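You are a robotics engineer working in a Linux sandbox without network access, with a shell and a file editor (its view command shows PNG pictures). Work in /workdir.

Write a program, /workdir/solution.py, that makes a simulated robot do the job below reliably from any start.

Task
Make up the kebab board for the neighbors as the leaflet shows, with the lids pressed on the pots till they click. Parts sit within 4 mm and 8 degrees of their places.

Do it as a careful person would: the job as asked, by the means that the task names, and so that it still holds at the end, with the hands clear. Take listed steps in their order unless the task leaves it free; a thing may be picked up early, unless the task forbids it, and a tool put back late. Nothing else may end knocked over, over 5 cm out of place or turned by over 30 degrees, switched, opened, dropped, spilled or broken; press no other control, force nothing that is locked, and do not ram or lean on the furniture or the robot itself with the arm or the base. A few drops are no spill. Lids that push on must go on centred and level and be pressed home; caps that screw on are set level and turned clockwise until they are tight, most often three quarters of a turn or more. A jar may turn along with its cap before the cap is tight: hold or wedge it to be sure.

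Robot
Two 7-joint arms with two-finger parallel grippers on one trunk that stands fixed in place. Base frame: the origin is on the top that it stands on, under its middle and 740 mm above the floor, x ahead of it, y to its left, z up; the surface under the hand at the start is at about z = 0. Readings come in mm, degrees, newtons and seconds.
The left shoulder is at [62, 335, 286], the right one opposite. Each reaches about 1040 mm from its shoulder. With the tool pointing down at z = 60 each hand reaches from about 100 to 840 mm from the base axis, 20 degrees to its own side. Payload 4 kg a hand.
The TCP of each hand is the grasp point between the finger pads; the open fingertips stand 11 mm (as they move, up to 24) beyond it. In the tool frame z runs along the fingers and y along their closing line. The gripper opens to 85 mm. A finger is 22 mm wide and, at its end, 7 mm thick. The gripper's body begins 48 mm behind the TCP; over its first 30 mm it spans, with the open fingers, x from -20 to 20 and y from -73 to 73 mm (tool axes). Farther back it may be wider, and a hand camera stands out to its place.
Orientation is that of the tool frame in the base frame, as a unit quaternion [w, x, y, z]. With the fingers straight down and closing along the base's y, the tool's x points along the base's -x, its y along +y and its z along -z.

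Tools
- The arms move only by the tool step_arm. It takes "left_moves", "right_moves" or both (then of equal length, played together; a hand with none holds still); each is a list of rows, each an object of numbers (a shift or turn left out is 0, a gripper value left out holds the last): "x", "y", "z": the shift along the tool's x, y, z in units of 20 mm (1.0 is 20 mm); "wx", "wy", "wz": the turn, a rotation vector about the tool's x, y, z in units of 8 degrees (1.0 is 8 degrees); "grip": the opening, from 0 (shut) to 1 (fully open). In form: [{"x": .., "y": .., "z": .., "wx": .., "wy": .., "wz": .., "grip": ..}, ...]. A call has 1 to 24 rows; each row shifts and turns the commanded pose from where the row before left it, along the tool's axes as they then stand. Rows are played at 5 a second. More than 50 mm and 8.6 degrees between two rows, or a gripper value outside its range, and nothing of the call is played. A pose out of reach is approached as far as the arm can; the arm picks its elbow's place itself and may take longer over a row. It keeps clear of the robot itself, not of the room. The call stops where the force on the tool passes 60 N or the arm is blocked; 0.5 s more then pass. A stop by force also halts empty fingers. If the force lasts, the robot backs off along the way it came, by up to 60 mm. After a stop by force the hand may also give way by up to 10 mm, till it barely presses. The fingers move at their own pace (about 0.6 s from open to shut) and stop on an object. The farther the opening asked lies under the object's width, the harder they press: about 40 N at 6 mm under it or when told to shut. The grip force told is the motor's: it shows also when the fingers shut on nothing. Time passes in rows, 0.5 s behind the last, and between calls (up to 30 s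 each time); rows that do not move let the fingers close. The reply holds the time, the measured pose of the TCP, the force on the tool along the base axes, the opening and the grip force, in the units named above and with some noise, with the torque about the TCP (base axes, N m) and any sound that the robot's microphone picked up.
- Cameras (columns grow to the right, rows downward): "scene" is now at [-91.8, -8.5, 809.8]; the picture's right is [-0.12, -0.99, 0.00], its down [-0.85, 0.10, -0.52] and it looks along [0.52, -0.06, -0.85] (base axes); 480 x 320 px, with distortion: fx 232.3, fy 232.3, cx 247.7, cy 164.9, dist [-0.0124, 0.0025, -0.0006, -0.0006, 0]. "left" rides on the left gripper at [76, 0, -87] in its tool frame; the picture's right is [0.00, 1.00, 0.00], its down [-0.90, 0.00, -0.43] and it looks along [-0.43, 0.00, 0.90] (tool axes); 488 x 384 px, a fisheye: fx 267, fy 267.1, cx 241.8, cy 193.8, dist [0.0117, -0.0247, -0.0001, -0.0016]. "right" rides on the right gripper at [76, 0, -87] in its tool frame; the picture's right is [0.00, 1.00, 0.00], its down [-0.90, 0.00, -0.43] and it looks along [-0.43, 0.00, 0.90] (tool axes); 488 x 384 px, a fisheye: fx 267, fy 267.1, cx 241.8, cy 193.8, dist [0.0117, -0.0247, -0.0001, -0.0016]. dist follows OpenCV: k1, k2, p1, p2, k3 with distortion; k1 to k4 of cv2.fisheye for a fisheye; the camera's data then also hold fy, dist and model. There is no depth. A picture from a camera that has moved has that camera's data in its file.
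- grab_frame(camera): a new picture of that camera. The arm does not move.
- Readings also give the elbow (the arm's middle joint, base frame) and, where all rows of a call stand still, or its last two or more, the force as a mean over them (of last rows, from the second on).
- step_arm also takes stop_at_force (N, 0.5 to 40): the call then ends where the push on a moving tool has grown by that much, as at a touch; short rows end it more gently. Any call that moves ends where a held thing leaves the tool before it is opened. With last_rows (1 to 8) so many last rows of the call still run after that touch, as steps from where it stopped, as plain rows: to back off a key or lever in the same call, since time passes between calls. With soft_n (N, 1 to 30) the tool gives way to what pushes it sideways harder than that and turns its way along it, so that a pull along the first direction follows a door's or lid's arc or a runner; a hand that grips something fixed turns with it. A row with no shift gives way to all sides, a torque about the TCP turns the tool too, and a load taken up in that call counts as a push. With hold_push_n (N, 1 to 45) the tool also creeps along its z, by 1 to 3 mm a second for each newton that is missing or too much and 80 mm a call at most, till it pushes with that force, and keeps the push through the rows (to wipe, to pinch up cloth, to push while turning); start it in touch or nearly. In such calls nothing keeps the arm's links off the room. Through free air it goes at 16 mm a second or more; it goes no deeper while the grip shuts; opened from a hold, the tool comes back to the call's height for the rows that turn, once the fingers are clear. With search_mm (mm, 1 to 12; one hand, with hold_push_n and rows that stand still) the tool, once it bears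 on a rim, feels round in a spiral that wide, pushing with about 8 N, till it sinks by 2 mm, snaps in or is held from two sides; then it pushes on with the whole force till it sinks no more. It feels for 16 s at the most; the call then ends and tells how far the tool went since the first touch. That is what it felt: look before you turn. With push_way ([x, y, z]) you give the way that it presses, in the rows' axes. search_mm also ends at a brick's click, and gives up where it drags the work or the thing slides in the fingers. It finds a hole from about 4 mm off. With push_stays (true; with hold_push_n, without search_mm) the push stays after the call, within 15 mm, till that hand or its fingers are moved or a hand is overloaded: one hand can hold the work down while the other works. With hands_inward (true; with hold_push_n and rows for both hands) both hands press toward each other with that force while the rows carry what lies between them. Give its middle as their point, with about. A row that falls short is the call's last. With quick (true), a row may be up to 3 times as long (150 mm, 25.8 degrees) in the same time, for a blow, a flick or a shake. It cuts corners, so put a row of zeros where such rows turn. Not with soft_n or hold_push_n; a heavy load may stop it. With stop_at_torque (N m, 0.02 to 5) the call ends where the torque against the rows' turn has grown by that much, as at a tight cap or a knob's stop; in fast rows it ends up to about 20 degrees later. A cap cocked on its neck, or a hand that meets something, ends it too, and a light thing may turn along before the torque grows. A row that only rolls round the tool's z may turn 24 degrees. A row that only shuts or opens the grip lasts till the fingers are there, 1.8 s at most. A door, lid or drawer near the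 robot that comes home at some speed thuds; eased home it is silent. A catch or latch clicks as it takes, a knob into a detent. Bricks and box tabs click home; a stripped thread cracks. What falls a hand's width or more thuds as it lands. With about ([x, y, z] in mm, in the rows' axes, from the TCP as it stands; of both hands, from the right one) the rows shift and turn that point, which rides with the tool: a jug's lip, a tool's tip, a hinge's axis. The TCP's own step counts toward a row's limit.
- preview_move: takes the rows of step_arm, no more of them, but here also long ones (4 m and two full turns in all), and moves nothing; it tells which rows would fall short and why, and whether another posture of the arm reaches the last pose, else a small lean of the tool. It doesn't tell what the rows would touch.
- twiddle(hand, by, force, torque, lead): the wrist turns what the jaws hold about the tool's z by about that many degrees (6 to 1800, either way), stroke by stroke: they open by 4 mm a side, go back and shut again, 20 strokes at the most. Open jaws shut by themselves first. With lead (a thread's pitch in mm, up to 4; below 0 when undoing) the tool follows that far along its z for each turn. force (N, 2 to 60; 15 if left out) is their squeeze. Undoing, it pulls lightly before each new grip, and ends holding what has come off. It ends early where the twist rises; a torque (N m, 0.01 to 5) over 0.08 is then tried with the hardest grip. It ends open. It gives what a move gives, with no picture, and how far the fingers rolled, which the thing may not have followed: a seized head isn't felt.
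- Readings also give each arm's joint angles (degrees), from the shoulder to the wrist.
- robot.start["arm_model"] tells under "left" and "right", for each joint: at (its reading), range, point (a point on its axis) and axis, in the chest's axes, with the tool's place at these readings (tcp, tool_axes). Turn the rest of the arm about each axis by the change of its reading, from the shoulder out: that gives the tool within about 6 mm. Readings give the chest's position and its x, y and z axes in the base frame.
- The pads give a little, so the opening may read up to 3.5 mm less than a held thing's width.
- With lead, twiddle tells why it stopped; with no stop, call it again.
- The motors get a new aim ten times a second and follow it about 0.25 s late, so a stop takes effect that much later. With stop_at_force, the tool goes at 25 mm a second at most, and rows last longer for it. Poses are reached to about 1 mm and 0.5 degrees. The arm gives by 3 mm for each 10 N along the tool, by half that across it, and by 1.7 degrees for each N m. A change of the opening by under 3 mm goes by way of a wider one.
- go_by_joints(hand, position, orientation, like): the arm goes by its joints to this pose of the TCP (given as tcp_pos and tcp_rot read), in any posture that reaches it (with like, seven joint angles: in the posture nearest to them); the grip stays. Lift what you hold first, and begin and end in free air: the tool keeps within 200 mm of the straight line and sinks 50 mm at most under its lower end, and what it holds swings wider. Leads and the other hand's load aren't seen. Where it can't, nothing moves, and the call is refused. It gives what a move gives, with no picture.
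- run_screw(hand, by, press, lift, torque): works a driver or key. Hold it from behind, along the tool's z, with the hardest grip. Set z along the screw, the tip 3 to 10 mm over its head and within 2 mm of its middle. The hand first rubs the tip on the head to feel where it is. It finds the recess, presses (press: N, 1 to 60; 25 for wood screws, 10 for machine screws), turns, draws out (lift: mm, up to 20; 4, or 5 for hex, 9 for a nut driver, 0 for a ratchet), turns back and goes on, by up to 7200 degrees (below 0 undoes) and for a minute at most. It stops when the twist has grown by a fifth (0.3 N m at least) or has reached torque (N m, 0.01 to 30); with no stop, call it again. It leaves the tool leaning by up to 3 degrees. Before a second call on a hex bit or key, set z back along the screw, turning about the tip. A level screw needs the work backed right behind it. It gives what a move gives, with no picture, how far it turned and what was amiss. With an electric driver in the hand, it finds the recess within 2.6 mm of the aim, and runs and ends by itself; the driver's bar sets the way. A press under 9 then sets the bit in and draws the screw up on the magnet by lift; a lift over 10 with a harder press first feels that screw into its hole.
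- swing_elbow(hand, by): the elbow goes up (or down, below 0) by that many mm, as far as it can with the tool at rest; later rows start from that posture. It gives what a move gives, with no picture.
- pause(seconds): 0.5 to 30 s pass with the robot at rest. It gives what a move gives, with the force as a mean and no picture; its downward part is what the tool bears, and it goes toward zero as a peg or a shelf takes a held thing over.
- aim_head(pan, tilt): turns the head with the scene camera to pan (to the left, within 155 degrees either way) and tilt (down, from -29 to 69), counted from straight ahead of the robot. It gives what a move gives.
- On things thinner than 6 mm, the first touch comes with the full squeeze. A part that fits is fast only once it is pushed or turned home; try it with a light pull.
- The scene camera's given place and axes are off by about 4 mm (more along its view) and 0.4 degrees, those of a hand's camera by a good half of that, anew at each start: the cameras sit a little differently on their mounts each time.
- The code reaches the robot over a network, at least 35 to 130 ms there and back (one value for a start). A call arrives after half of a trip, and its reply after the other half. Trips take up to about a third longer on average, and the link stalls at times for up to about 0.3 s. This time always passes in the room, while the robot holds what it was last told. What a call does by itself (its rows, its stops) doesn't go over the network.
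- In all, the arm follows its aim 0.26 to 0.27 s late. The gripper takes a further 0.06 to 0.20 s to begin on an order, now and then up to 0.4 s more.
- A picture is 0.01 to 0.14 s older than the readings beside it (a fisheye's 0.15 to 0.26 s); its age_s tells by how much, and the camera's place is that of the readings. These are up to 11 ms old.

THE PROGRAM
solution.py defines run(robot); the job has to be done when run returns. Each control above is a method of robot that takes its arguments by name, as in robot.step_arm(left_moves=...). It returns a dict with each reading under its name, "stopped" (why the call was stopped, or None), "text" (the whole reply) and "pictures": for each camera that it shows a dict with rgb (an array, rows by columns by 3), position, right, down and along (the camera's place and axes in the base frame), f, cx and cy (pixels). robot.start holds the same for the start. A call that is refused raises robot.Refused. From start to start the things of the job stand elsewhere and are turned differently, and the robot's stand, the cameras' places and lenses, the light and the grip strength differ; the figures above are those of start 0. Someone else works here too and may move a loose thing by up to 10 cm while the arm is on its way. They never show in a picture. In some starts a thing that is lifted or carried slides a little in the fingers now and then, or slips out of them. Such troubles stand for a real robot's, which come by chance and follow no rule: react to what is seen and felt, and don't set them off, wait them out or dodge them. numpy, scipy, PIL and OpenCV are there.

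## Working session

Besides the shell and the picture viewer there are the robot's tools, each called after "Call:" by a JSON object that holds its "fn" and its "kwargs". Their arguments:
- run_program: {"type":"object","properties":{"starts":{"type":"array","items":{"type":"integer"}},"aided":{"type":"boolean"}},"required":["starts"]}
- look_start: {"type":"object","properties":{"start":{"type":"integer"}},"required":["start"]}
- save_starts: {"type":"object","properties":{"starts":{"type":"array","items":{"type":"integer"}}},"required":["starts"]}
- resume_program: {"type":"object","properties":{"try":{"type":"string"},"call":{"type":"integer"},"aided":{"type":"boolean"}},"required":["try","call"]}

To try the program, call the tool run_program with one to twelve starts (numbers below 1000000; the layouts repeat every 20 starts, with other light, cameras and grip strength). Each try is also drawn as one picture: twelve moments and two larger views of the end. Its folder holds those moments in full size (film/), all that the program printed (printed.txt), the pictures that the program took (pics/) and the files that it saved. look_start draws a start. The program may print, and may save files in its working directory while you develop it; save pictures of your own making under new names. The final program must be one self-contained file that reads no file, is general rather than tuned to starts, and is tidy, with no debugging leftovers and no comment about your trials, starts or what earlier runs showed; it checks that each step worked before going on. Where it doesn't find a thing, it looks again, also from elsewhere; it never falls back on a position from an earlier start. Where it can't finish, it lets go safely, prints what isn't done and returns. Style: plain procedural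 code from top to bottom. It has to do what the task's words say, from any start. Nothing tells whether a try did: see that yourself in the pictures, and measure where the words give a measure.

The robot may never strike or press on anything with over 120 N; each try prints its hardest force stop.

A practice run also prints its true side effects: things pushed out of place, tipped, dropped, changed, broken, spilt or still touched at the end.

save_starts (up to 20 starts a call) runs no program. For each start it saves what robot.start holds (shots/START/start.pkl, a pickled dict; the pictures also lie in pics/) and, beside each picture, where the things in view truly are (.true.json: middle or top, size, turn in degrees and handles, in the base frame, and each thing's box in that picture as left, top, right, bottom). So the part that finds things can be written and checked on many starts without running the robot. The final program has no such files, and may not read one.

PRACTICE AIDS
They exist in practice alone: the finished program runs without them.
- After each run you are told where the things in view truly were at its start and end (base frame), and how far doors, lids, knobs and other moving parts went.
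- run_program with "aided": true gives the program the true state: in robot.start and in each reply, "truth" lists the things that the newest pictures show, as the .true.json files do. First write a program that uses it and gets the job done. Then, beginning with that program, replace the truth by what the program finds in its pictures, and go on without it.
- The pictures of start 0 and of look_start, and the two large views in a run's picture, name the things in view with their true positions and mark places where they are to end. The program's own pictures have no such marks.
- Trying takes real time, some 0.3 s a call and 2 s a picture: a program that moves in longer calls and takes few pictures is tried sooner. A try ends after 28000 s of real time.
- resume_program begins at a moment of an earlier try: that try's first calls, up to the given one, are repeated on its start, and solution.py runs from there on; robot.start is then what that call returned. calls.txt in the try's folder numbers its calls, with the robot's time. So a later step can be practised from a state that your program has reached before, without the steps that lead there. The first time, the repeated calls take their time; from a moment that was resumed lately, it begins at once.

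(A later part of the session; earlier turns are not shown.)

```bash
cd /workdir && ls && wc -l src/*.py dev/*.py && cat src/a_geometry.py
```

```text
__pycache__
dev
out
pics
runs
shots
solution.py
src
start0
   326 src/a_geometry.py
   117 src/b_fit.py
   284 src/c_find.py
   285 src/d_motion.py
   535 src/e_job.py
    11 dev/aided.py
    56 dev/base.py
    24 dev/c1.py
    37 dev/c2.py
    51 dev/calib0.py
    39 dev/cam.py
    39 dev/col.py
    22 dev/collect.py
    22 dev/drop.py
    12 dev/e1.py
    38 dev/e2.py
    12 dev/e3.py
    36 dev/e4.py
    26 dev/f1.py
    27 dev/f2.py
    19 dev/g1.py
    25 dev/h1.py
    17 dev/h2.py
    14 dev/ik.py
     8 dev/j.py
     8 dev/k1.py
    33 dev/k2.py
    19 dev/k3.py
    37 dev/k4.py
    27 dev/lib.py
    35 dev/log.py
    23 dev/p1.py
    50 dev/rec.py
     5 dev/s1.py
    13 dev/s2.py
    16 dev/s3.py
    20 dev/sheet.py
    12 dev/show.py
    34 dev/stat.py
    18 dev/t1.py
    28 dev/t2.py
    82 dev/t3.py
    32 dev/t4.py
    20 dev/t5.py
    31 dev/t6.py
    23 dev/t7.py
    12 dev/v1.py
     9 dev/v2.py
    16 dev/v3.py
    44 dev/x1.py
    47 dev/x2.py
  2776 total
"""Makes up the kebab board: rests, kebabs, pots, lids and pitas, in the leaflet's order.

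Lengths are in mm and angles in degrees. A pose is a 4 x 4 matrix in the base frame.
"""
import cv2
import numpy as np
from numpy.linalg import inv, norm
from scipy import ndimage
from scipy.spatial import ConvexHull
from scipy.spatial.transform import Rotation


# ---------------------------------------------------------------- geometry

def pose(position=(0, 0, 0), turn=(0, 0, 0)):
    result = np.eye(4)
    result[:3, :3] = cv2.Rodrigues(np.radians(np.array(turn, float)))[0]
    result[:3, 3] = position
    return result


def level(position, yaw=0):
    return pose(position, (0, 0, yaw))


def put(frame, points):
    return np.asarray(points, float) @ frame[:3, :3].T + frame[:3, 3]


def raised(frame, height):
    return pose((0, 0, height)) @ frame


def behind(tool, length):
    return tool @ pose((0, 0, -length))


def turn_of(frame):
    return Rotation.from_matrix(frame[..., :3, :3]).as_rotvec(degrees=True)


def apart(a, b):
    return norm(a[:3, 3] - b[:3, 3])


def angle(a, b):
    return np.degrees(np.arccos(np.clip(a @ b, -1, 1)))


def unit(vectors):
    return vectors / (norm(vectors, axis=-1, keepdims=True) + 1e-9)


def rectangle(length, width, x=0, y=0):
    return np.array([(-1, -1), (1, -1), (1, 1), (-1, 1)]) * (length / 2, width / 2) + (x, y)


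def circle(radius, x=0, y=0, count=36):
    around = np.arange(count) * 2 * np.pi / count
    return radius * np.c_[np.cos(around), np.sin(around)] + (x, y)


def prism(polygon, low, high):
    return np.array([(x, y, z) for z in (low, high) for x, y in polygon])


def ring(radius, z, count=16):
    return prism(circle(radius, count=count), z, z)[:count]


def grid(xs, ys, zs):
    return np.array([(x, y, z) for x in xs for y in ys for z in zs], float)


def tube(a, b, radius):
    frame = pose(a, Rotation.align_vectors([b - a], [(0, 0, 1)])[0].as_rotvec(degrees=True))
    return put(frame, prism(circle(radius, count=8), 0, norm(b - a)))


def planes_of(corners):
    """The faces of the corners' convex hull, as rows of outward normal and offset."""
    return np.unique(ConvexHull(corners).equations.round(5), axis=0)


def distance(points, planes):
    return (points @ planes[:, :3].T + planes[:, 3]).max(-1)


def hidden(eye, points, solids, margin=1.5):
    """Tells which points lie behind one of the solids as seen from the eye."""
    result = np.zeros(points.shape[:-1], bool)
    for planes in solids:
        rate = (points - eye) @ planes[:, :3].T + 1e-9
        cross = (margin - planes[:, 3] - planes[:, :3] @ eye) / rate
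        enter = np.where(rate < 0, cross, 0).max(-1)
        result |= enter < np.where(rate > 0, cross, 1).min(-1)
    return result


# ---------------------------------------------------------------- edges

# An edge sample is a point, a tangent and two normals. It shows to an eye that both normals face.

def stations(polyline, step):
    """Evenly spread points of a plane polyline, each with its tangent and its normal to the right."""
    for a, b in zip(polyline, polyline[1:]):
        count, (x, y) = max(1, round(norm(b - a) / step)), unit(b - a)
        for share in (np.arange(count) + 0.5) / count:
            yield a + share * (b - a), (x, y), (y, -x)


def border(polygon, z, face, step):
    """Samples of a flat face's edge, with the normals of the side and of the face."""
    return np.array([[(*point, z), (*tangent, 0), (*side, 0), (0, 0, face)]
                     for point, tangent, side in stations([*polygon, polygon[0]], step)])


def contour(samples):
    """The samples of an edge between two faces, to show where only one of the faces is seen."""
    return np.r_[samples, samples[:, (0, 1, 3, 2)]] * np.array((1, 1, 1, -1))[:, None]


def crease(samples):
    """The samples of an edge between two faces, to show where either face is seen."""
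    return np.r_[contour(samples), samples]


def lathe(profile, step):
    """The edges of a round thing whose radius and height follow the profile."""
    profile, rows = np.array(profile, float), []
    for (r, z), (dr, dz), (out, up) in stations(profile, step):
        rows += [put(level((0, 0, 0), yaw), [(r, 0, z), (dr, 0, dz), (out, -out / 11.4, up), (out, out / 11.4, up)])
                 for yaw in range(0, 360, 10) if out]
    sides = unit(np.diff(profile, axis=0)) @ [(0, -1), (1, 0)]
    for (r, z), (out_a, up_a), (out_b, up_b) in zip(profile[1:], sides, sides[1:]):
        rows += [put(level((0, 0, 0), yaw), [(r, 0, z), (0, 1, 0), (out_a, 0, up_a), (out_b, 0, up_b)])
                 for yaw in np.arange(0, 360, 360 / np.ceil(2 * np.pi * r / step))]
    return np.array(rows)


def slab(polygon, thickness, step):
    """The edges of a slab that stands in the x-z plane."""
    rows = [*border(polygon, thickness / 2, 1, step), *border(polygon, -thickness / 2, -1, step)]
    sides = unit(np.roll(polygon, -1, 0) - polygon) @ [(0, -1), (1, 0)]
    for corner, before, after in zip(polygon, np.roll(sides, 1, 0), sides):
        if angle(before, after) > 25:
            for z in np.linspace(-0.3, 0.3, 4) * thickness:
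                rows.append([(*corner, z), (0, 0, 1), (*before, 0), (*after, 0)])
    return put(ON_EDGE, rows)


def skin(corners, count=120):
    """Points spread over the corners' convex hull, each with its normal."""
    hull, random = ConvexHull(corners), np.random.default_rng(0)
    faces = corners[hull.simplices]
    areas = np.cumsum(norm(np.cross(faces[:, 1] - faces[:, 0], faces[:, 2] - faces[:, 0]), axis=1))
    chosen = np.searchsorted(areas, (np.arange(count) + 0.5) / count * areas[-1])
    return np.stack([(random.dirichlet((1, 1, 1), count)[..., None] * faces[chosen]).sum(1), hull.equations[chosen, :3]], 1)


# ---------------------------------------------------------------- the kit

ON_EDGE = pose(turn=(90, 0, 0))
LYING = pose(turn=(0, 90, 0))
NOTCHES = [(x + side * 8.7, 23 if side else 14) for x in (75, 25, -25, -75) for side in (1, 0, -1)]
REST = np.array([(-96, -23), (96, -23), (96, 23), *NOTCHES, (-96, 23)], float)
ARC = np.array([(x, 37.8 - x * x / 140) for x in np.linspace(40.7, -40.7, 13)])
PITA = np.array([(0, -38.5), (40.2, 23), *ARC, (-40.2, 23)])
KEBAB = [(0.3, -100), (1.9, -87.5), (1.9, -56), (7, -55), (14, -49), (15, -42),
         (15, 42), (14, 49), (7, 55), (1.9, 56), (1.9, 100), (0, 100)]
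BOARD_HOLES = [rectangle(194.3, 9.6, -92, v) for v in (-75, 75)]
BOARD_HOLES += [circle(24.7, 60, v, 24) for v in (-72, 0, 72)]
BOARD_HOLES += [rectangle(26.7, 11.9, 152.2, v) for v in (-72, 0, 72)]
LEAFLET_SLOPE = pose(turn=(0, -60, 0))

POT_HULL = np.r_[ring(26.5, 21, 12), ring(21.5, -21, 12)]
POT_SIDES = lathe([(0, -21), (21.2, -21), (26.5, 20.8), (0, 20.8)], 4.5)
LID_SIDES = lathe([(0, -5), (29.5, -5), (29.5, 5), (0, 5)], 5)
BOARD_SIDES = np.r_[border(rectangle(400, 220), 28, 1, 12), border(rectangle(400, 220), 0, -1, 12)]

# For each kind: convex hulls, the edges of its sides, further edges, its colours, the turns about its upright in which
# it looks the same, its height when it waits, and how high a stand then hides it.
POT = dict(
    hulls=[POT_HULL], sides=POT_SIDES,
    marks=np.r_[border(circle(21.2), -21, -1, 5), border(circle(23.8), 21, 1, 5), border(circle(23.3)[::-1], 19, 1, 5)],
    spins=range(0, 360, 15), height=21, stand=0, least=0.5, width=52.2, opening=70, tip=0.5, depth=9,
    pinches=[((0, 0, 0), across, 49) for across in ring(1, 0, 24)[:12]])
KINDS = {
    'rest': dict(
        hulls=[prism(rectangle(192, 8), -23, 23)], sides=slab(REST, 8, 7), marks=slab(REST, 8, 7), colours=['walnut'],
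        spins=(0, 180), height=31, stand=20, least=0.56, width=8, opening=28, tip=-1, depth=12,
        pinches=[((x, 0, z), across, width) for x in (-52, 52) for z, across, width in ((0, (0, 0, 1), 46), (0, (0, 1, 0), 8))]),
    'kebab': dict(
        hulls=[put(LYING, np.r_[prism(circle(14.5, count=8), -48, 48), prism(circle(9, count=8), -56, 56)]), prism(rectangle(200, 4), -2, 2)],
        sides=put(LYING, lathe(KEBAB, 5)), marks=np.zeros((0, 4, 3)), colours=['meat'],
        spins=(0,), height=16, stand=0, least=0.62, width=29, opening=38, tip=-10.5, depth=16, pinches=[]),
    'rice': dict(POT, colours=['blue', 'yellow']),
    'tzatziki': dict(POT, colours=['green', 'white']),
    'harissa': dict(POT, colours=['pale', 'red']),
    'lid': dict(
        hulls=[prism(circle(29.4, count=12), -5, 5)], sides=LID_SIDES,
        marks=np.r_[border(circle(23.9), 5, 1, 5), border(circle(23.9)[::-1], 5, 1, 5),
                    border(circle(27)[::-1], 3, -1, 5), border(circle(27.5), -5, -1, 5)], colours=['pale', 'white'],
        spins=range(0, 360, 15), height=5, stand=0, least=0.66, width=58.7, opening=75, tip=-2.2, depth=7,
        pinches=[((0, 0, 0), across, 58.7) for across in ring(1, 0, 24)[:12]]),
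    'pita': dict(
        hulls=[put(ON_EDGE, prism([PITA[0], *ARC[::3]], -4.5, 4.5))], sides=slab(PITA, 8, 5), marks=slab(PITA, 8, 5), colours=['toast'],
        spins=(0, 180), height=47, stand=28, least=0.58, width=9, opening=30, tip=9, depth=18,
        pinches=[((-11.7 * side, 0, 7), (0.837 * side, 0, -0.547), 68) for side in (1, -1)] + [((0, 0, -8), (0, 1, 0), 9)]),
}
for spec in KINDS.values():
    spec.update(contour=contour(spec['sides']), skin=skin(spec['hulls'][0]))
    spec['edges'] = np.r_[spec['contour'], spec['marks']]
KINDS['lid']['skin'] = np.array([(point, (0, 0, side)) for side, radius in ((1, 26.7), (-1, 28)) for point in ring(radius, 5 * side, 24)])

# The two large things have points that show their colour, and points around them that do not.
KINDS['board'] = dict(
    hulls=[prism(rectangle(400, 220), 0, 28)], colour='warm',
    edges=np.concatenate([crease(BOARD_SIDES)] + [crease(border(hole[::-1], 28, 1, 9)) for hole in BOARD_HOLES]),
    inside=grid(range(-185, 186, 74), (-98, -40, 40, 98), [28]),
    around=np.r_[grid(range(-180, 181, 60), (-135, 135), [14]), grid((-225, 225), (-80, 0, 80), [14])])
KINDS['leaflet'] = dict(
    hulls=[np.array([(x, y, z) for y in (-210, 210) for x, z in ((0, 0), (153, 265), (240, 0))])], colour='paper',
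    edges=put(LEAFLET_SLOPE, crease(border(rectangle(306, 420, 153), 0, 1, 12))),
    inside=put(LEAFLET_SLOPE, np.r_[grid([9], range(-200, 201, 50), [0]), grid((30, 60, 90), (-200, 200), [0])]),
    around=np.r_[grid([-10], range(-200, 201, 50), [0]), put(LEAFLET_SLOPE, grid((10, 25), (-224, 224), [0]))])

# The leaflet's steps, each with its place on the board. The skewers' points lie on the rice's side.
STEPS = [('rest', level((-92, v, 39))) for v in (75, -75)]
STEPS += [('kebab', level((u, 0, 56), 90)) for u in (-17, -67, -117, -167)]
STEPS += [(kind, level((60, v, 40))) for kind, v in (('rice', -72), ('tzatziki', 0), ('harissa', 72))]
STEPS += [('lid', level((60, v, 59))) for v in (-72, 0, 72)]
STEPS += [('pita', level((152.2, v, 47))) for v in (72, 0, -72)]


def solids_of(kind, place):
    return [planes_of(put(place, hull)) for hull in KINDS[kind]['hulls']]


# ---------------------------------------------------------------- the robot's shape

HANDS = ('left', 'right')
OTHER = {'left': 'right', 'right': 'left'}
SHOULDER = {'left': np.array([60, 330, 286.0]), 'right': np.array([60, -330, 286.0])}
UPPER_ARM, FOREARM, WRIST, OPEN = 421, 314, 310, 85
MIRROR = {'left': np.array([1, 1, 1]), 'right': np.array([1, -1, 1])}
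SWIVELS = np.arange(-30, 76, 15)
# For each joint: its lowest angle, the range in which it is at ease, and its highest angle.
JOINT_RANGES = np.array([(-170, -120, 120, 170), (-5, 22, 90, 120), (-170, -120, 120, 170), (22, 45, 130, 143),
                         (-170, -120, 120, 170), (0, 28, 98, 114), (-168, -135, 135, 168)], float)
DOWN = pose(turn=(0, 180, 0))
CAMERA_MOUNT = pose((76, 0, -87), (0, -25.5, 0)) @ pose(turn=(0, 0, 90))


def tool_pose(position, yaw, lean=0):
    """A hand that points down and leans away from its camera's side; at yaw 0 that side faces the robot."""
    return level(position, yaw) @ pose(turn=(0, -lean, 0)) @ DOWN


def euler(turns):
    """The z, y and z angles of rotation matrices."""
    return np.degrees(np.stack([np.arctan2(turns[..., 1, 2], turns[..., 0, 2]), np.arccos(np.clip(turns[..., 2, 2], -1, 1)),
                                np.arctan2(turns[..., 2, 1], -turns[..., 2, 0])], -1))


def joints_of(hand, tools, swivels):
    """The joint angles for tool poses, with the elbow swung outward from its highest place by the swivel."""
    turns = tools[..., :3, :3] * MIRROR[hand] * MIRROR[hand][:, None]
    arm = (tools[..., :3, 3] - SHOULDER[hand]) * MIRROR[hand] - WRIST * turns[..., 2]
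    span = np.clip(norm(arm, axis=-1, keepdims=True), 120, UPPER_ARM + FOREARM - 0.1)
    along, side, swivels = unit(arm), unit(np.cross((0, 0, 1), arm)), np.radians(swivels)[..., None]
    outward = np.cross(along, side) * np.cos(swivels) + side * np.sin(swivels)
    reach = (span ** 2 + UPPER_ARM ** 2 - FOREARM ** 2) / (2 * span)
    elbow = along * reach + outward * np.sqrt(UPPER_ARM ** 2 - reach ** 2)
    hinge = np.cross(outward, along)
    upper, fore = (np.stack([np.cross(hinge, z), hinge, z], -1) for z in (unit(elbow), unit(along * span - elbow)))
    return np.concatenate([euler(upper) * (-1, 1, 1), euler(upper.swapaxes(-1, -2) @ fore)[..., 1:2],
                           euler(fore.swapaxes(-1, -2) @ turns * (-1, -1, 1))], -1)


def tools_of(hand, joints):
    """The tool poses at these joint angles."""
    turns, spots = np.eye(3), 0
    angles = joints.reshape(-1, 7) * (-1, 1, 1, 1, 1, 1, 1)
    for axes, first, length in (('ZY', 0, UPPER_ARM), ('ZY', 2, FOREARM), ('ZYZ', 4, WRIST)):
        turns = turns @ Rotation.from_euler(axes, angles[:, first:first + len(axes)], degrees=True).as_matrix()
        spots = spots + length * turns[:, :, 2]
    tools = np.tile(np.eye(4), (len(angles), 1, 1))
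    tools[:, :3, :3] = turns * (-1, -1, 1) * MIRROR[hand] * MIRROR[hand][:, None]
    tools[:, :3, 3] = spots * MIRROR[hand] + SHOULDER[hand]
    return tools.reshape(*joints.shape[:-1], 4, 4)


def fingertip(gap):
    return np.interp(gap, (0, 30, 45, 60, 72, 85), (23.9, 23.6, 21.9, 19, 15.6, 10.9))


def gripper_solids(tool, gap):
    tip, y = fingertip(gap), gap / 2
    finger = [(y, tip), (y + 7.5, tip), (y + 15, tip - 20), (y + 15, tip - 42), (y, tip - 42)]
    links = [(y + 1, tip - 41), (y + 13, tip - 40), (y + 30, tip - 47), (66, tip - 84), (66, -100), (7, -100), (7, -76)]
    blocks = [[(a * half, b * y, z) for a in (-1, 1) for y, z in shape]
              for b in (-1, 1) for half, shape in ((11, finger), (19, links))]
    blocks.append(prism(rectangle(76, 60), -100, -68))
    return [planes_of(put(tool, block)) for block in blocks]


def hand_solids(tool, gap):
    """The gripper with its camera and the wrist."""
    blocks = prism(rectangle(60, 110, 75), -125, -74), prism(circle(50, count=8), -WRIST, -100)
    return gripper_solids(tool, gap) + [planes_of(put(tool, block)) for block in blocks]


def hand_balls(gap):
    """The hand, its camera and the wrist as balls (x, y, z, radius) in the tool frame."""
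    tip, y = fingertip(gap), gap / 2
    balls = []
    for side in (-1, 1):
        balls += [(x, side * (y + 4), tip - 4, 4) for x in (-7, 0, 7)]
        balls += [(x, side * (y + out), tip - back, out) for x in (-5, 5) for out, back in ((6, 13), (8, 24), (8, 36))]
        balls += [(x, side * out, tip - back, 14) for x in (-6, 6) for out, back in ((y + 14, 54), (y / 2 + 35, 72), (52, 94))]
        balls += [(80, side * out, -97, 23) for out in (10, 32)]
    balls += [(0, 0, z, 42) for z in (-108, -140)] + [(45, 0, -130, 25)]
    balls += [(0, 0, z, 48) for z in range(-170, -WRIST - 1, -35)]
    return np.array(balls, float)
```

```bash
cd /workdir && cat src/e_job.py
```

```text
# ---------------------------------------------------------------- keeping track of the room

HOVER = 110
PARTS = list(dict.fromkeys(kind for kind, _ in STEPS))
SURVEY = [(540, 380), (330, 400), (170, 280), (170, -280), (200, -500), (350, -400), (540, -400), (200, 500)]


def waiting(kind):
    return [thing for thing in THINGS if thing['kind'] == kind and thing['step'] is None]


def placed(step):
    return next((thing for thing in THINGS if thing['step'] == step), None)


def missing(kind):
    """How many things of a kind are still needed and not yet found."""
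    return sum(other == kind for other, _ in STEPS) - sum(thing['kind'] == kind for thing in THINGS)


def forget(thing):
    THINGS[:] = [other for other in THINGS if other is not thing]


def covers(but=None):
    """What can hide a thing from a camera."""
    return [solid for thing in THINGS if thing is not but for solid in solids_of(thing['kind'], thing['pose'])]


def in_view(pic, thing):
    corners = put(thing['pose'], KINDS[thing['kind']]['hulls'][0])
    eye = pic['eye'][:3, 3]
    return (in_frame(pic, project(pic, put(inv(pic['eye']), corners))).all()
            and norm(thing['pose'][:2, 3] - eye[:2]) < 0.8 * eye[2]
            and hidden(eye, corners, pic['blockers'] + covers(thing)).mean() < 0.3)


def scan(pic, kinds):
    """Brings the list of the things of these kinds that wait in their usual attitude up to date with a picture."""
    eye, board = pic['eye'][:3, 3], dict(kind='board', pose=STATE['board'])
    old = [thing for thing in THINGS if thing['kind'] in kinds and thing['step'] is None and not thing['fallen']]
    kept = [thing for thing in old if not in_view(pic, thing)]
    for thing in old:
        forget(thing)
    found = [thing for kind in kinds for thing in detect(
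        [pic], kind, THINGS + [board], eye, 1.1 * eye[2], hints=[other['pose'] for other in old if other['kind'] == kind])]
    for thing in sorted([*filter(convincing, found), *kept], key=lambda thing: 0.15 * any(thing is other for other in kept) - thing['score']):
        if missing(thing['kind']) > 0 and not any(overlap(thing, other) for other in THINGS + [board]):
            THINGS.append(thing)


def set_board(place):
    for thing in THINGS:
        if thing['step'] is not None:
            thing['pose'] = place @ inv(STATE['board']) @ thing['pose']
    STATE['board'] = place


def locate_board():
    """Finds the board with the scene camera, and gives the picture."""
    for hand in HANDS:
        park(hand)
    for tilt in (60, 66, 52):
        call('aim_head', pan=0, tilt=tilt)
        pic = look('scene')
        board, edges = find_board(pic)
        if edges > 0.6:
            set_board(board)
            return pic
    raise RuntimeError('the board was not found')


def calibrate(hand):
    """Looks at the board from four sides to find its pose and how the camera sits on its mount."""
    middle, pics = put(STATE['board'], (0, 0, 28)), []
    x, y, _ = middle - SHOULDER[hand]
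    for turn, height in ((60, 200), (150, 150), (215, 190), (300, 130))[::1 if hand == 'left' else -1]:
        pics.append(view(middle, height, [hand], [np.degrees(np.arctan2(y, x)) + turn], [0]))
    board = fit('board', STATE['board'], pics[:1], (8, 8, 0, 0, 0, 2))[0]
    board, edges, _, mount = fit('board', board, pics, (3, 3, 0, 0, 0, 1), mount_sigma=(2, 2, 2, 0.4, 0.4, 0.4))
    if edges < 0.6:
        raise RuntimeError('the board does not look as expected')
    STATE['board'], ARMS[hand]['mount'] = board, mount
    balance_colours(pics[1])


def note_leaflets(pic):
    STATE['wall'] = find_wall(pic)
    STATE['leaflets'] = [solid for place in find_leaflets(pic) for solid in solids_of('leaflet', place)]


def survey():
    """Finds the board, the wall and the leaflets, calibrates the cameras on the board, and looks for the parts."""
    pic = locate_board()
    balance_colours(pic)
    note_leaflets(pic)
    for hand in HANDS[::-1]:
        calibrate(hand)
    STATE['scene_mount'] = fit('board', STATE['board'], [pic], (0,) * 6, mount_sigma=(4, 4, 6, 0.5, 0.5, 0.4))[3]
    note_leaflets(dict(pic, eye=pic['eye'] @ STATE['scene_mount']))
    ROOM.extend([np.array([(-1.0, 0, 0, STATE['wall'])]), planes_of(prism(rectangle(110, 3000, STATE['wall']), 200, 240))])
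    for x, y in SURVEY:
        kinds = [kind for kind in PARTS if missing(kind) > 0]
        for pic in glance((x, y + STATE['board'][1, 3], 20), 220) if kinds else []:
            scan(pic, kinds)


def glance(target, height, **options):
    """A list with one picture of the target, or with none where no hand gets there."""
    try:
        return [view(target, height, **options)]
    except RuntimeError:
        return []


def all_round(spot):
    """Pictures of a spot from three sides, other ones each time."""
    STATE['side'] = (STATE.get('side', -50) + 50) % 120
    target, pics = (spot[0], spot[1], max(spot[2], 20)), []
    for side in (0, 120, 240):
        yaws = STATE['side'] + side + np.arange(-40, 41, 20)
        pics += glance(target, 120, yaws=yaws, leans=[20]) or glance(target, 170, yaws=yaws, leans=(10, 0, -10))
    return pics


def identify(kind, spot, pics):
    """Notes the thing of this kind that the pictures show near the spot, in whatever attitude."""
    usual, fallen = (detect(pics, kind, THINGS, spot, 70, fallen) if pics else [] for fallen in (False, True))
    for thing in sorted(usual + fallen, key=lambda thing: 0.03 * thing['fallen'] - thing['score']):
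        if thing['edges'] > 0.52 and thing['colours'] > 0.45 and not any(apart(thing['pose'], other['pose']) < 9 for other in THINGS):
            THINGS.append(dict(thing, pose=nearest_spin(kind, thing['pose'], thing['pose']), pics=pics))
            return


def search(kind, near):
    """Looks for one more thing of a kind, in any attitude: first near a spot, then all over the table."""
    count, near = missing(kind), np.array([min(near[0], STATE['wall'] - 130), near[1], 20])
    spots = sorted(grid((130, 330, 530), range(-700, 701, 200), [20]), key=lambda spot: norm(spot - near))
    for spot in [near, *spots]:
        for pic in glance(spot, 220):
            for guess in detect([pic], kind, THINGS, spot, 250, True):
                if missing(kind) > 0 and guess['score'] > 0.4:
                    identify(kind, guess['pose'][:3, 3], all_round(guess['pose'][:3, 3]))
            if missing(kind) >= count:
                scan(pic, [kind])
        if missing(kind) < count:
            return


# ---------------------------------------------------------------- choosing a grip

def spins_of(kind):
    return np.array([level((0, 0, 0), spin) for spin in sorted({0, 180, *KINDS[kind]['spins']})])


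def nearest_spin(kind, place, like):
    """Of the poses in which a thing looks the same, the one that is turned most like another."""
    spins = KINDS[kind]['spins']
    if kind == 'kebab':
        return place @ pose(turn=(np.degrees(np.arctan2(-place[2, 1], place[2, 2])), 0, 0))
    if len(spins) > 2:
        across = inv(place)[:3, :3] @ like[:3, 0]
        spins = [np.degrees(np.arctan2(across[1], across[0]))]
    return max((place @ level((0, 0, 0), spin) for spin in spins), key=lambda option: option[:3, 0] @ like[:3, 0])


def seat_of(step):
    kind, place = STEPS[step]
    if kind == 'lid':
        return raised(placed(step - 3)['pose'], 19)
    return STATE['board'] @ place


def grips_of(kind):
    """The tool poses, in a thing's frame, in which it can be set into its seat, each with what its slant costs."""
    spec = KINDS[kind]
    slants = [(lean, 0) for lean in (0, 10, -10, 20, -20, 30, -30, 40, -40)]
    slants += [(0, roll) for roll in (8, -8, 16, -16) if kind == 'kebab']
    for lean, roll in slants:
        slope, rise = np.sin(np.radians(lean)), 27 * abs(np.sin(np.radians(roll)))
        grip = pose(turn=(roll, 0, 0)) @ tool_pose((16 * slope, 0, spec['tip'] + 11 * abs(slope) + rise), 0, lean)
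        yield behind(grip, fingertip(spec['width'])), (lean ** 2 + 8 * roll ** 2) / 12


def pinches_of(thing):
    """The tool poses, in a thing's frame, that hold it from above as it lies, each with its width and its cost."""
    for middle, across, width in KINDS[thing['kind']]['pinches']:
        for side in (1, -1):
            frame = pose(middle, Rotation.align_vectors([side * np.array(across)], [(0, 1, 0)])[0].as_rotvec(degrees=True))
            down = -(thing['pose'] @ frame)[2, :3]
            for lean in range(-45, 46, 15):
                tool = frame @ pose(turn=(0, np.degrees(np.arctan2(down[0], down[2])) + lean, 0))
                slant = angle(tool[:3, 2], -thing['pose'][2, :3])
                for past in (2.5, 9) if slant < 65 else ():
                    yield behind(tool, fingertip(width) - past), width, slant ** 2 / 60 + 20 - 2 * past


def reluctance(tools):
    """What it costs to try again where a grip came to nothing."""
    return sum(60 * (norm((tools - miss)[:, :3] * (40, 40, 40, 1), axis=(1, 2)) < 20) for miss in MISSES)


def seat_trouble(hand, step, grip, solids):
    """What it costs to set a thing into its seat, for each of the grip's spins."""
    kind = STEPS[step][0]
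    costs = trouble(hand, seat_of(step) @ spins_of(kind) @ grip, KINDS[kind]['opening'], solids, (0, 40, HOVER))
    return costs if kind == 'kebab' else costs.min()


def plan(thing, step):
    """The cheapest way for one hand to hold a thing both where it is and at its seat."""
    kind, options = thing['kind'], []
    spec, solids, spins = KINDS[kind], obstacles(thing), spins_of(kind)
    for hand in HANDS:
        for grip, slant in grips_of(kind):
            if options and slant >= min(option['cost'] for option in options):
                continue
            tools = thing['pose'] @ spins @ grip
            cost = trouble(hand, tools, spec['opening'], solids, (0, 40, HOVER)) + reluctance(tools)
            cost += seat_trouble(hand, step, grip, solids) + slant + 25 * ARMS[hand]['parked']
            options.append(dict(cost=cost.min(), hand=hand, grip=spins[cost.argmin()] @ grip, width=spec['width'], opening=spec['opening']))
    return min(options, key=lambda option: option['cost'])


def plan_relay(thing, step):
    """The cheapest way for one hand to lift a thing as it lies, so that the other can take it over."""
    solids, pinches, options = obstacles(thing), [], []
    for grip, width, slant in pinches_of(thing):
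        tool = (thing['pose'] @ grip)[None]
        for opening in {min(width + room, OPEN) for room in (12, 20)}:
            cost = crowding(tool, opening, solids + solids_of(thing['kind'], thing['pose']), (0, 20, 40, HOVER))
            cost += crowding(tool, width, solids) + reluctance(tool) + slant + width + 20 - opening
            pinches += [dict(cost=cost[0] + awkwardness(hand, tool, (0, HOVER)).min(), hand=hand, grip=grip, width=width, opening=opening)
                        for hand in HANDS if cost[0] < 2 * HOPELESS]
    for pinch in sorted(pinches, key=lambda pinch: pinch['cost'])[:12]:
        if not options or pinch['cost'] + 40 < min(option['cost'] for option in options):
            relay = plan_meeting(pinch, step, solids)
            options.append(dict(pinch, relay=relay, cost=pinch['cost'] + relay['cost']))
    return min(options, key=lambda option: option['cost'], default=dict(cost=np.inf))


def plan_meeting(pinch, step, solids):
    """Where and how the other hand takes over a thing that is held in this pinch."""
    kind, giver, taker = STEPS[step][0], pinch['hand'], OTHER[pinch['hand']]
    spec, grips, options = KINDS[kind], [], []
    for grip, slant in grips_of(kind):
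        costs = crowding(spins_of(kind) @ grip, spec['opening'], hand_solids(pinch['grip'], pinch['opening']), (0, 40, HOVER))
        grips += zip(costs + slant + seat_trouble(taker, step, grip, solids), spins_of(kind) @ grip)
    places = poses(np.repeat([(330, 0, 250), (400, 0, 220)], 500, 0), Rotation.random(1000, 0))
    giving = awkwardness(giver, places @ pinch['grip'], (0, 80)).min(1)
    places = places[np.argsort(giving)[:150]]
    giving = trouble(giver, places @ pinch['grip'], OPEN, solids, (0, 80))
    for cost, grip in sorted(grips, key=lambda option: option[0])[:4]:
        wrists = (places @ (behind(pinch['grip'], WRIST) - behind(grip, WRIST)))[:, 1, 3] * MIRROR[giver][1]
        costs = cost + (giving + trouble(taker, places @ grip, OPEN, solids, (0, HOVER))) / 2 + np.maximum(300 - wrists, 0) ** 2 / 100
        options.append(dict(cost=costs.min(), hand=taker, grip=grip, width=spec['width'], opening=spec['opening'],
                            place=places[costs.argmin()]))
    return min(options, key=lambda option: option['cost'])


def choose(step):
    """The waiting thing that is best taken for this step, a fallen one first, and the way to take it."""
    options = []
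    for thing in waiting(STEPS[step][0]):
        way = plan(thing, step)
        if thing['fallen'] and way['cost'] > 150:
            way = min(way, plan_relay(thing, step), key=lambda option: option['cost'] + 100 * ('relay' in option))
        options.append((way['cost'] - 50 * thing['score'] - 300 * thing['fallen'], thing, way))
    return min(options, key=lambda option: option[0])[1:]


# ---------------------------------------------------------------- picking up

def refit(thing, pic):
    """Corrects a thing's pose by one more picture. Tells whether it shows there as expected."""
    kind = thing['kind']
    if thing['fallen']:
        place = fit(kind, thing['pose'], thing['pics'] + [pic], (2, 2, 2, 4, 3, 3))[0]
        edges = fit(kind, place, [pic], (0.3,) * 6)[1]
    else:
        place, edges, _, _ = fit(kind, thing['pose'], [pic], (0.3 if kind == 'pita' else 3, 3, 0.7, 0, 0, 2), floor=KINDS[kind]['stand'] - 1)
    if edges < 0.42 or apart(place, thing['pose']) > 10 or kind == 'kebab' and direction([pic], place) < -0.7:
        return False
    thing['pose'] = nearest_spin(kind, place, thing['pose'])
    return True


def grasp(thing, way):
    """From above a thing, looks closer and shuts the fingers on it. Tells whether they hold it."""
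    hand, grip, start = way['hand'], way['grip'], ARMS[way['hand']]['aim']
    set_gap(hand, way['opening'])
    if move(hand, behind(thing['pose'] @ grip, 40), 12, stop_at_force=8) and refit(thing, look(hand)):
        goal = thing['pose'] @ grip
        steer(hand, behind(goal, 36))
        feel(hand, goal[:3, 3] - tool_of(hand)[:3, 3], 6)
        if apart(goal, tool_of(hand)) < 4:
            set_gap(hand, 0)
        if -5 < gap_of(hand) - way['width'] < 3:
            in_hand = pose((inv(tool_of(hand)) @ goal)[:3, 3] * (1, 0, 1)) @ inv(grip)
            ARMS[hand]['load'] = dict(thing, in_hand=in_hand, width=gap_of(hand))
            return True
        set_gap(hand, way['opening'])
    MISSES.append(thing['pose'] @ grip)
    withdraw(hand, apart(start, tool_of(hand)))
    set_gap(hand, OPEN)
    return False


def pick(step):
    """Tries to pick up a thing for this step. Gives the hand that holds it, or None."""
    kind = STEPS[step][0]
    thing, way = choose(step)
    hand, expected = way['hand'], thing['pose']
    STATE['last_seen'] = expected[:3, 3]
    MISSES.append(expected @ way['grip'])
    if way['cost'] > 4 * HOPELESS:
        forget(thing)
        raise RuntimeError('no hand can grip the %s' % kind)
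    travel(hand, behind(expected @ way['grip'], HOVER), HOVER)
    MISSES.pop()
    pic = look(hand)
    if thing['fallen']:
        seen = refit(thing, pic)
    else:
        scan(pic, [other for other in PARTS if waiting(other) or missing(other) > 0])
        thing = min(waiting(kind), key=lambda other: apart(other['pose'], expected), default=thing)
        seen = apart(thing['pose'], expected) < 25 and any(thing is other for other in THINGS)
        if not seen and missing(kind) <= 0:
            return None
        thing['pose'] = nearest_spin(kind, thing['pose'], expected)
        if seen and norm(turn_of(inv(expected) @ thing['pose'])) > 12:
            return None
    if not seen or not grasp(thing, way):
        if seen or thing['fallen']:
            pics = all_round(expected[:3, 3])
            forget(thing)
            identify(kind, expected[:3, 3], pics)
        else:
            search(kind, expected[:3, 3])
        return None
    ROOM.extend(stand_of(thing))
    forget(thing)
    shift(hand, (0, 0, 30), 8)
    move(hand, raised(behind(ARMS[hand]['aim'], 70), 70 * (1 + tool_of(hand)[2, 2])))
    return hand_over(hand, way) if 'relay' in way and holds(hand) else hand


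def hand_over(giver, way):
    """Passes the giver's load to the other hand. Gives the hand that has it afterwards, or None."""
    relay, taker, load = way['relay'], OTHER[giver], ARMS[giver]['load']
    fly(giver, relay['place'] @ way['grip'])
    for _ in range(3):
        if not holds(giver):
            return None
        thing = dict(load, pose=tool_of(giver) @ load['in_hand'])
        fly(taker, behind(thing['pose'] @ relay['grip'], HOVER), HOVER)
        thing['pics'] = [look(giver), look(taker)]
        starts = [tool_of(giver) @ pose((0, 0, slide)) @ load['in_hand'] for slide in (0, 6, 12)]
        fits = [fit(load['kind'], start, thing['pics'], (3, 1.5, 3, 3, 4, 3), pivot=tool_of(giver)) for start in starts]
        thing['pose'] = nearest_spin(load['kind'], max(fits, key=lambda result: result[1])[0], thing['pose'])
        if holds(giver) and grasp(thing, relay):
            ARMS[taker]['load']['pose'] = level((*load['pose'][:2, 3], 50))
            release(giver, way['opening'], 80)
            park(giver)
            return taker
    return None


def release(hand, opening, by=HOVER):
    set_gap(hand, opening)
    ARMS[hand]['load'] = None
    withdraw(hand, by)
    set_gap(hand, OPEN)


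# ---------------------------------------------------------------- setting down

def measure(hand, step):
    """Looks at how the load sits in the fingers and where its seat is. Tells whether the board is as expected."""
    load, pic, tool = ARMS[hand]['load'], look(hand), tool_of(hand)
    kind, place = load['kind'], tool @ load['in_hand']
    if kind not in ('kebab', 'pita'):
        pivot = level(tool[:3, 3], np.degrees(np.arctan2(-tool[0, 1], tool[1, 1])))
        fits = [fit(kind, raised(place, -slide), [pic], (1, 0.3, 3, 0.3, 2.5, 0.3), pivot) for slide in (0, 8, 16)]
        found, edges, _, _ = fits[np.argmax([result[1] - 0.02 * index for index, result in enumerate(fits)])]
        if edges > 0.45:
            place, load['in_hand'] = found, inv(tool) @ found
    held = solids_of(kind, place)
    board, edges, seen, _ = fit('board', STATE['board'], [pic], (2, 2, 0, 0, 0, 0.5), blockers=covers() + held)
    if edges > 0.55:
        set_board(board)
    if kind == 'lid':
        pot = placed(step - 3)
        found, pot_edges, _, _ = fit(pot['kind'], pot['pose'], [pic], (1, 1, 0, 0, 0, 0), floor=28, blockers=held)
        if pot_edges > 0.45:
            pot['pose'] = found
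    return edges > 0.5 or seen < 0.15


def lower(hand, step, seat, aside):
    """Lowers the load toward its seat till it touches. Gives how far above its place it came to rest."""
    kind = STEPS[step][0]
    for index, height in enumerate(KINDS[kind]['depth'] + np.array([9, 6, 4, 2])):
        if index == 1 and holds(hand):
            measure(hand, step)
        goal = nearest_spin(kind, seat_of(step), seat) @ pose((0, aside, 0)) @ inv(ARMS[hand]['load']['in_hand'])
        if not holds(hand) or not steer(hand, raised(goal, height), 1 if index < 2 else 0.7, stop_at_force=4):
            break
    else:
        feel(hand, (0, 0, goal[2, 3] - tool_of(hand)[2, 3] - 5), 4, 3)
    return tool_of(hand)[2, 3] - goal[2, 3]


def deliver(hand, step):
    """Tries to set the hand's load into its seat. Tells whether it was let go there."""
    load, spec = ARMS[hand]['load'], KINDS[STEPS[step][0]]
    STATE['clicked'] = False
    for attempt, aside in enumerate((0, 0, 1.5, -1.5, 0)):
        seats = np.array([seat_of(step) @ level((0, 0, 0), spin) for spin in spec['spins']])
        seat = seats[trouble(hand, seats @ inv(load['in_hand']), spec['opening'], obstacles(), (0, 40, HOVER)).argmin()]
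        travel(hand, raised(seat @ inv(load['in_hand']), 80), 80)
        if holds(hand) and not measure(hand, step):
            locate_board()
            continue
        early = lower(hand, step, seat, aside) if holds(hand) else np.inf
        if not holds(hand):
            return False
        if load['kind'] == 'lid' and early < 12:
            call('step_arm', **{hand + '_moves': [{}] * 8}, hold_push_n=18)
            ARMS[hand]['aim'] = tool_of(hand)
        if STATE['clicked'] if load['kind'] == 'lid' else early < (spec['depth'] - 4 if attempt < 4 else 30):
            release(hand, spec['opening'])
            THINGS.append(dict(load, pose=nearest_spin(load['kind'], seat_of(step), seat), step=step, fallen=False))
            return True
        shift(hand, (0, 0, max(80 - early, 0)), 12)
    return False


def let_go(hand):
    """Sets what the hand still holds down where it came from, and opens the fingers."""
    load = ARMS[hand]['load']
    if load and holds(hand):
        try:
            travel(hand, raised(load['pose'] @ inv(load['in_hand']), 60), 60)
        except RuntimeError:
            print('The %s is set down where the hand is.' % load['kind'])
        if holds(hand):
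            feel(hand, (0, 0, -tool_of(hand)[2, 3]), 4)
    if load:
        STATE['last_seen'] = tool_of(hand)[:3, 3]
        release(hand, min(load['width'] + 20, OPEN), 80 * holds(hand))
    return load


# ---------------------------------------------------------------- checking the work

def sits(step, pics):
    """Tells whether the pictures show this step's thing in its place."""
    thing = placed(step)
    kind = thing['kind']
    seat = nearest_spin(kind, STATE['board'] @ STEPS[step][1], thing['pose'])
    sigma = (2, 2, 2, 2 * (kind != 'kebab'), 2, 2)
    place, edges, _, _ = fit(kind, seat, pics, sigma, floor=28, blockers=covers(thing))
    off = turn_of(inv(seat) @ nearest_spin(kind, place, seat))
    if edges < 0.48 or apart(place, seat) > 3.5 or norm(off) > 6:
        return False
    thing['pose'] = level((*place[:2, 3], seat[2, 3]), turn_of(seat)[2])
    return True


def verify(step, pics):
    """Checks a step, if need be from all sides. A thing that is off its place counts as waiting again."""
    if sits(step, pics):
        return
    spot = placed(step)['pose'][:3, 3]
    pics = all_round(spot)
    if not sits(step, pics):
        forget(placed(step))
        STATE['last_seen'] = spot
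        identify(STEPS[step][0], spot, pics)


def review():
    """Looks over the finished board once more."""
    pics = [pic for u in (-110, 110) for pic in all_round(put(STATE['board'], (u, 0, 70)))]
    for step, (kind, _) in enumerate(STEPS):
        if placed(step) and kind in ('rest', 'kebab', 'lid', 'pita'):
            verify(step, pics)


# ---------------------------------------------------------------- the job

def do_step(step):
    kind = STEPS[step][0]
    for _ in range(14):
        if not waiting(kind):
            search(kind, STATE['last_seen'])
        if not waiting(kind):
            raise RuntimeError('no %s was found' % kind)
        try:
            hand = pick(step)
            if hand and holds(hand) and deliver(hand, step):
                verify(step, [look(hand)])
        except RuntimeError as problem:
            print('Trying again:', problem)
        if placed(step):
            return
        if any([let_go(hand) for hand in HANDS]):
            search(kind, STATE['last_seen'])
    raise RuntimeError('the %s could not be set in its place' % kind)


def job(robot):
    begin(robot)
    try:
        survey()
        STATE['last_seen'] = STATE['board'][:3, 3]
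        for _ in range(2):
            steps = [step for step in range(len(STEPS)) if not placed(step)]
            for step in steps:
                do_step(step)
            if steps:
                review()
    except (RuntimeError, robot.Refused) as problem:
        print('Stopped:', problem)
    for hand in HANDS:
        try:
            let_go(hand)
            park(hand)
        except (RuntimeError, robot.Refused) as problem:
            print('The %s hand stays where it is: %s' % (hand, problem))
    undone = ['%s (step %d)' % (kind, step + 1) for step, (kind, _) in enumerate(STEPS) if not placed(step)]
    print('Not done: ' + ', '.join(undone) if undone else 'The kebab board is made up.')
```

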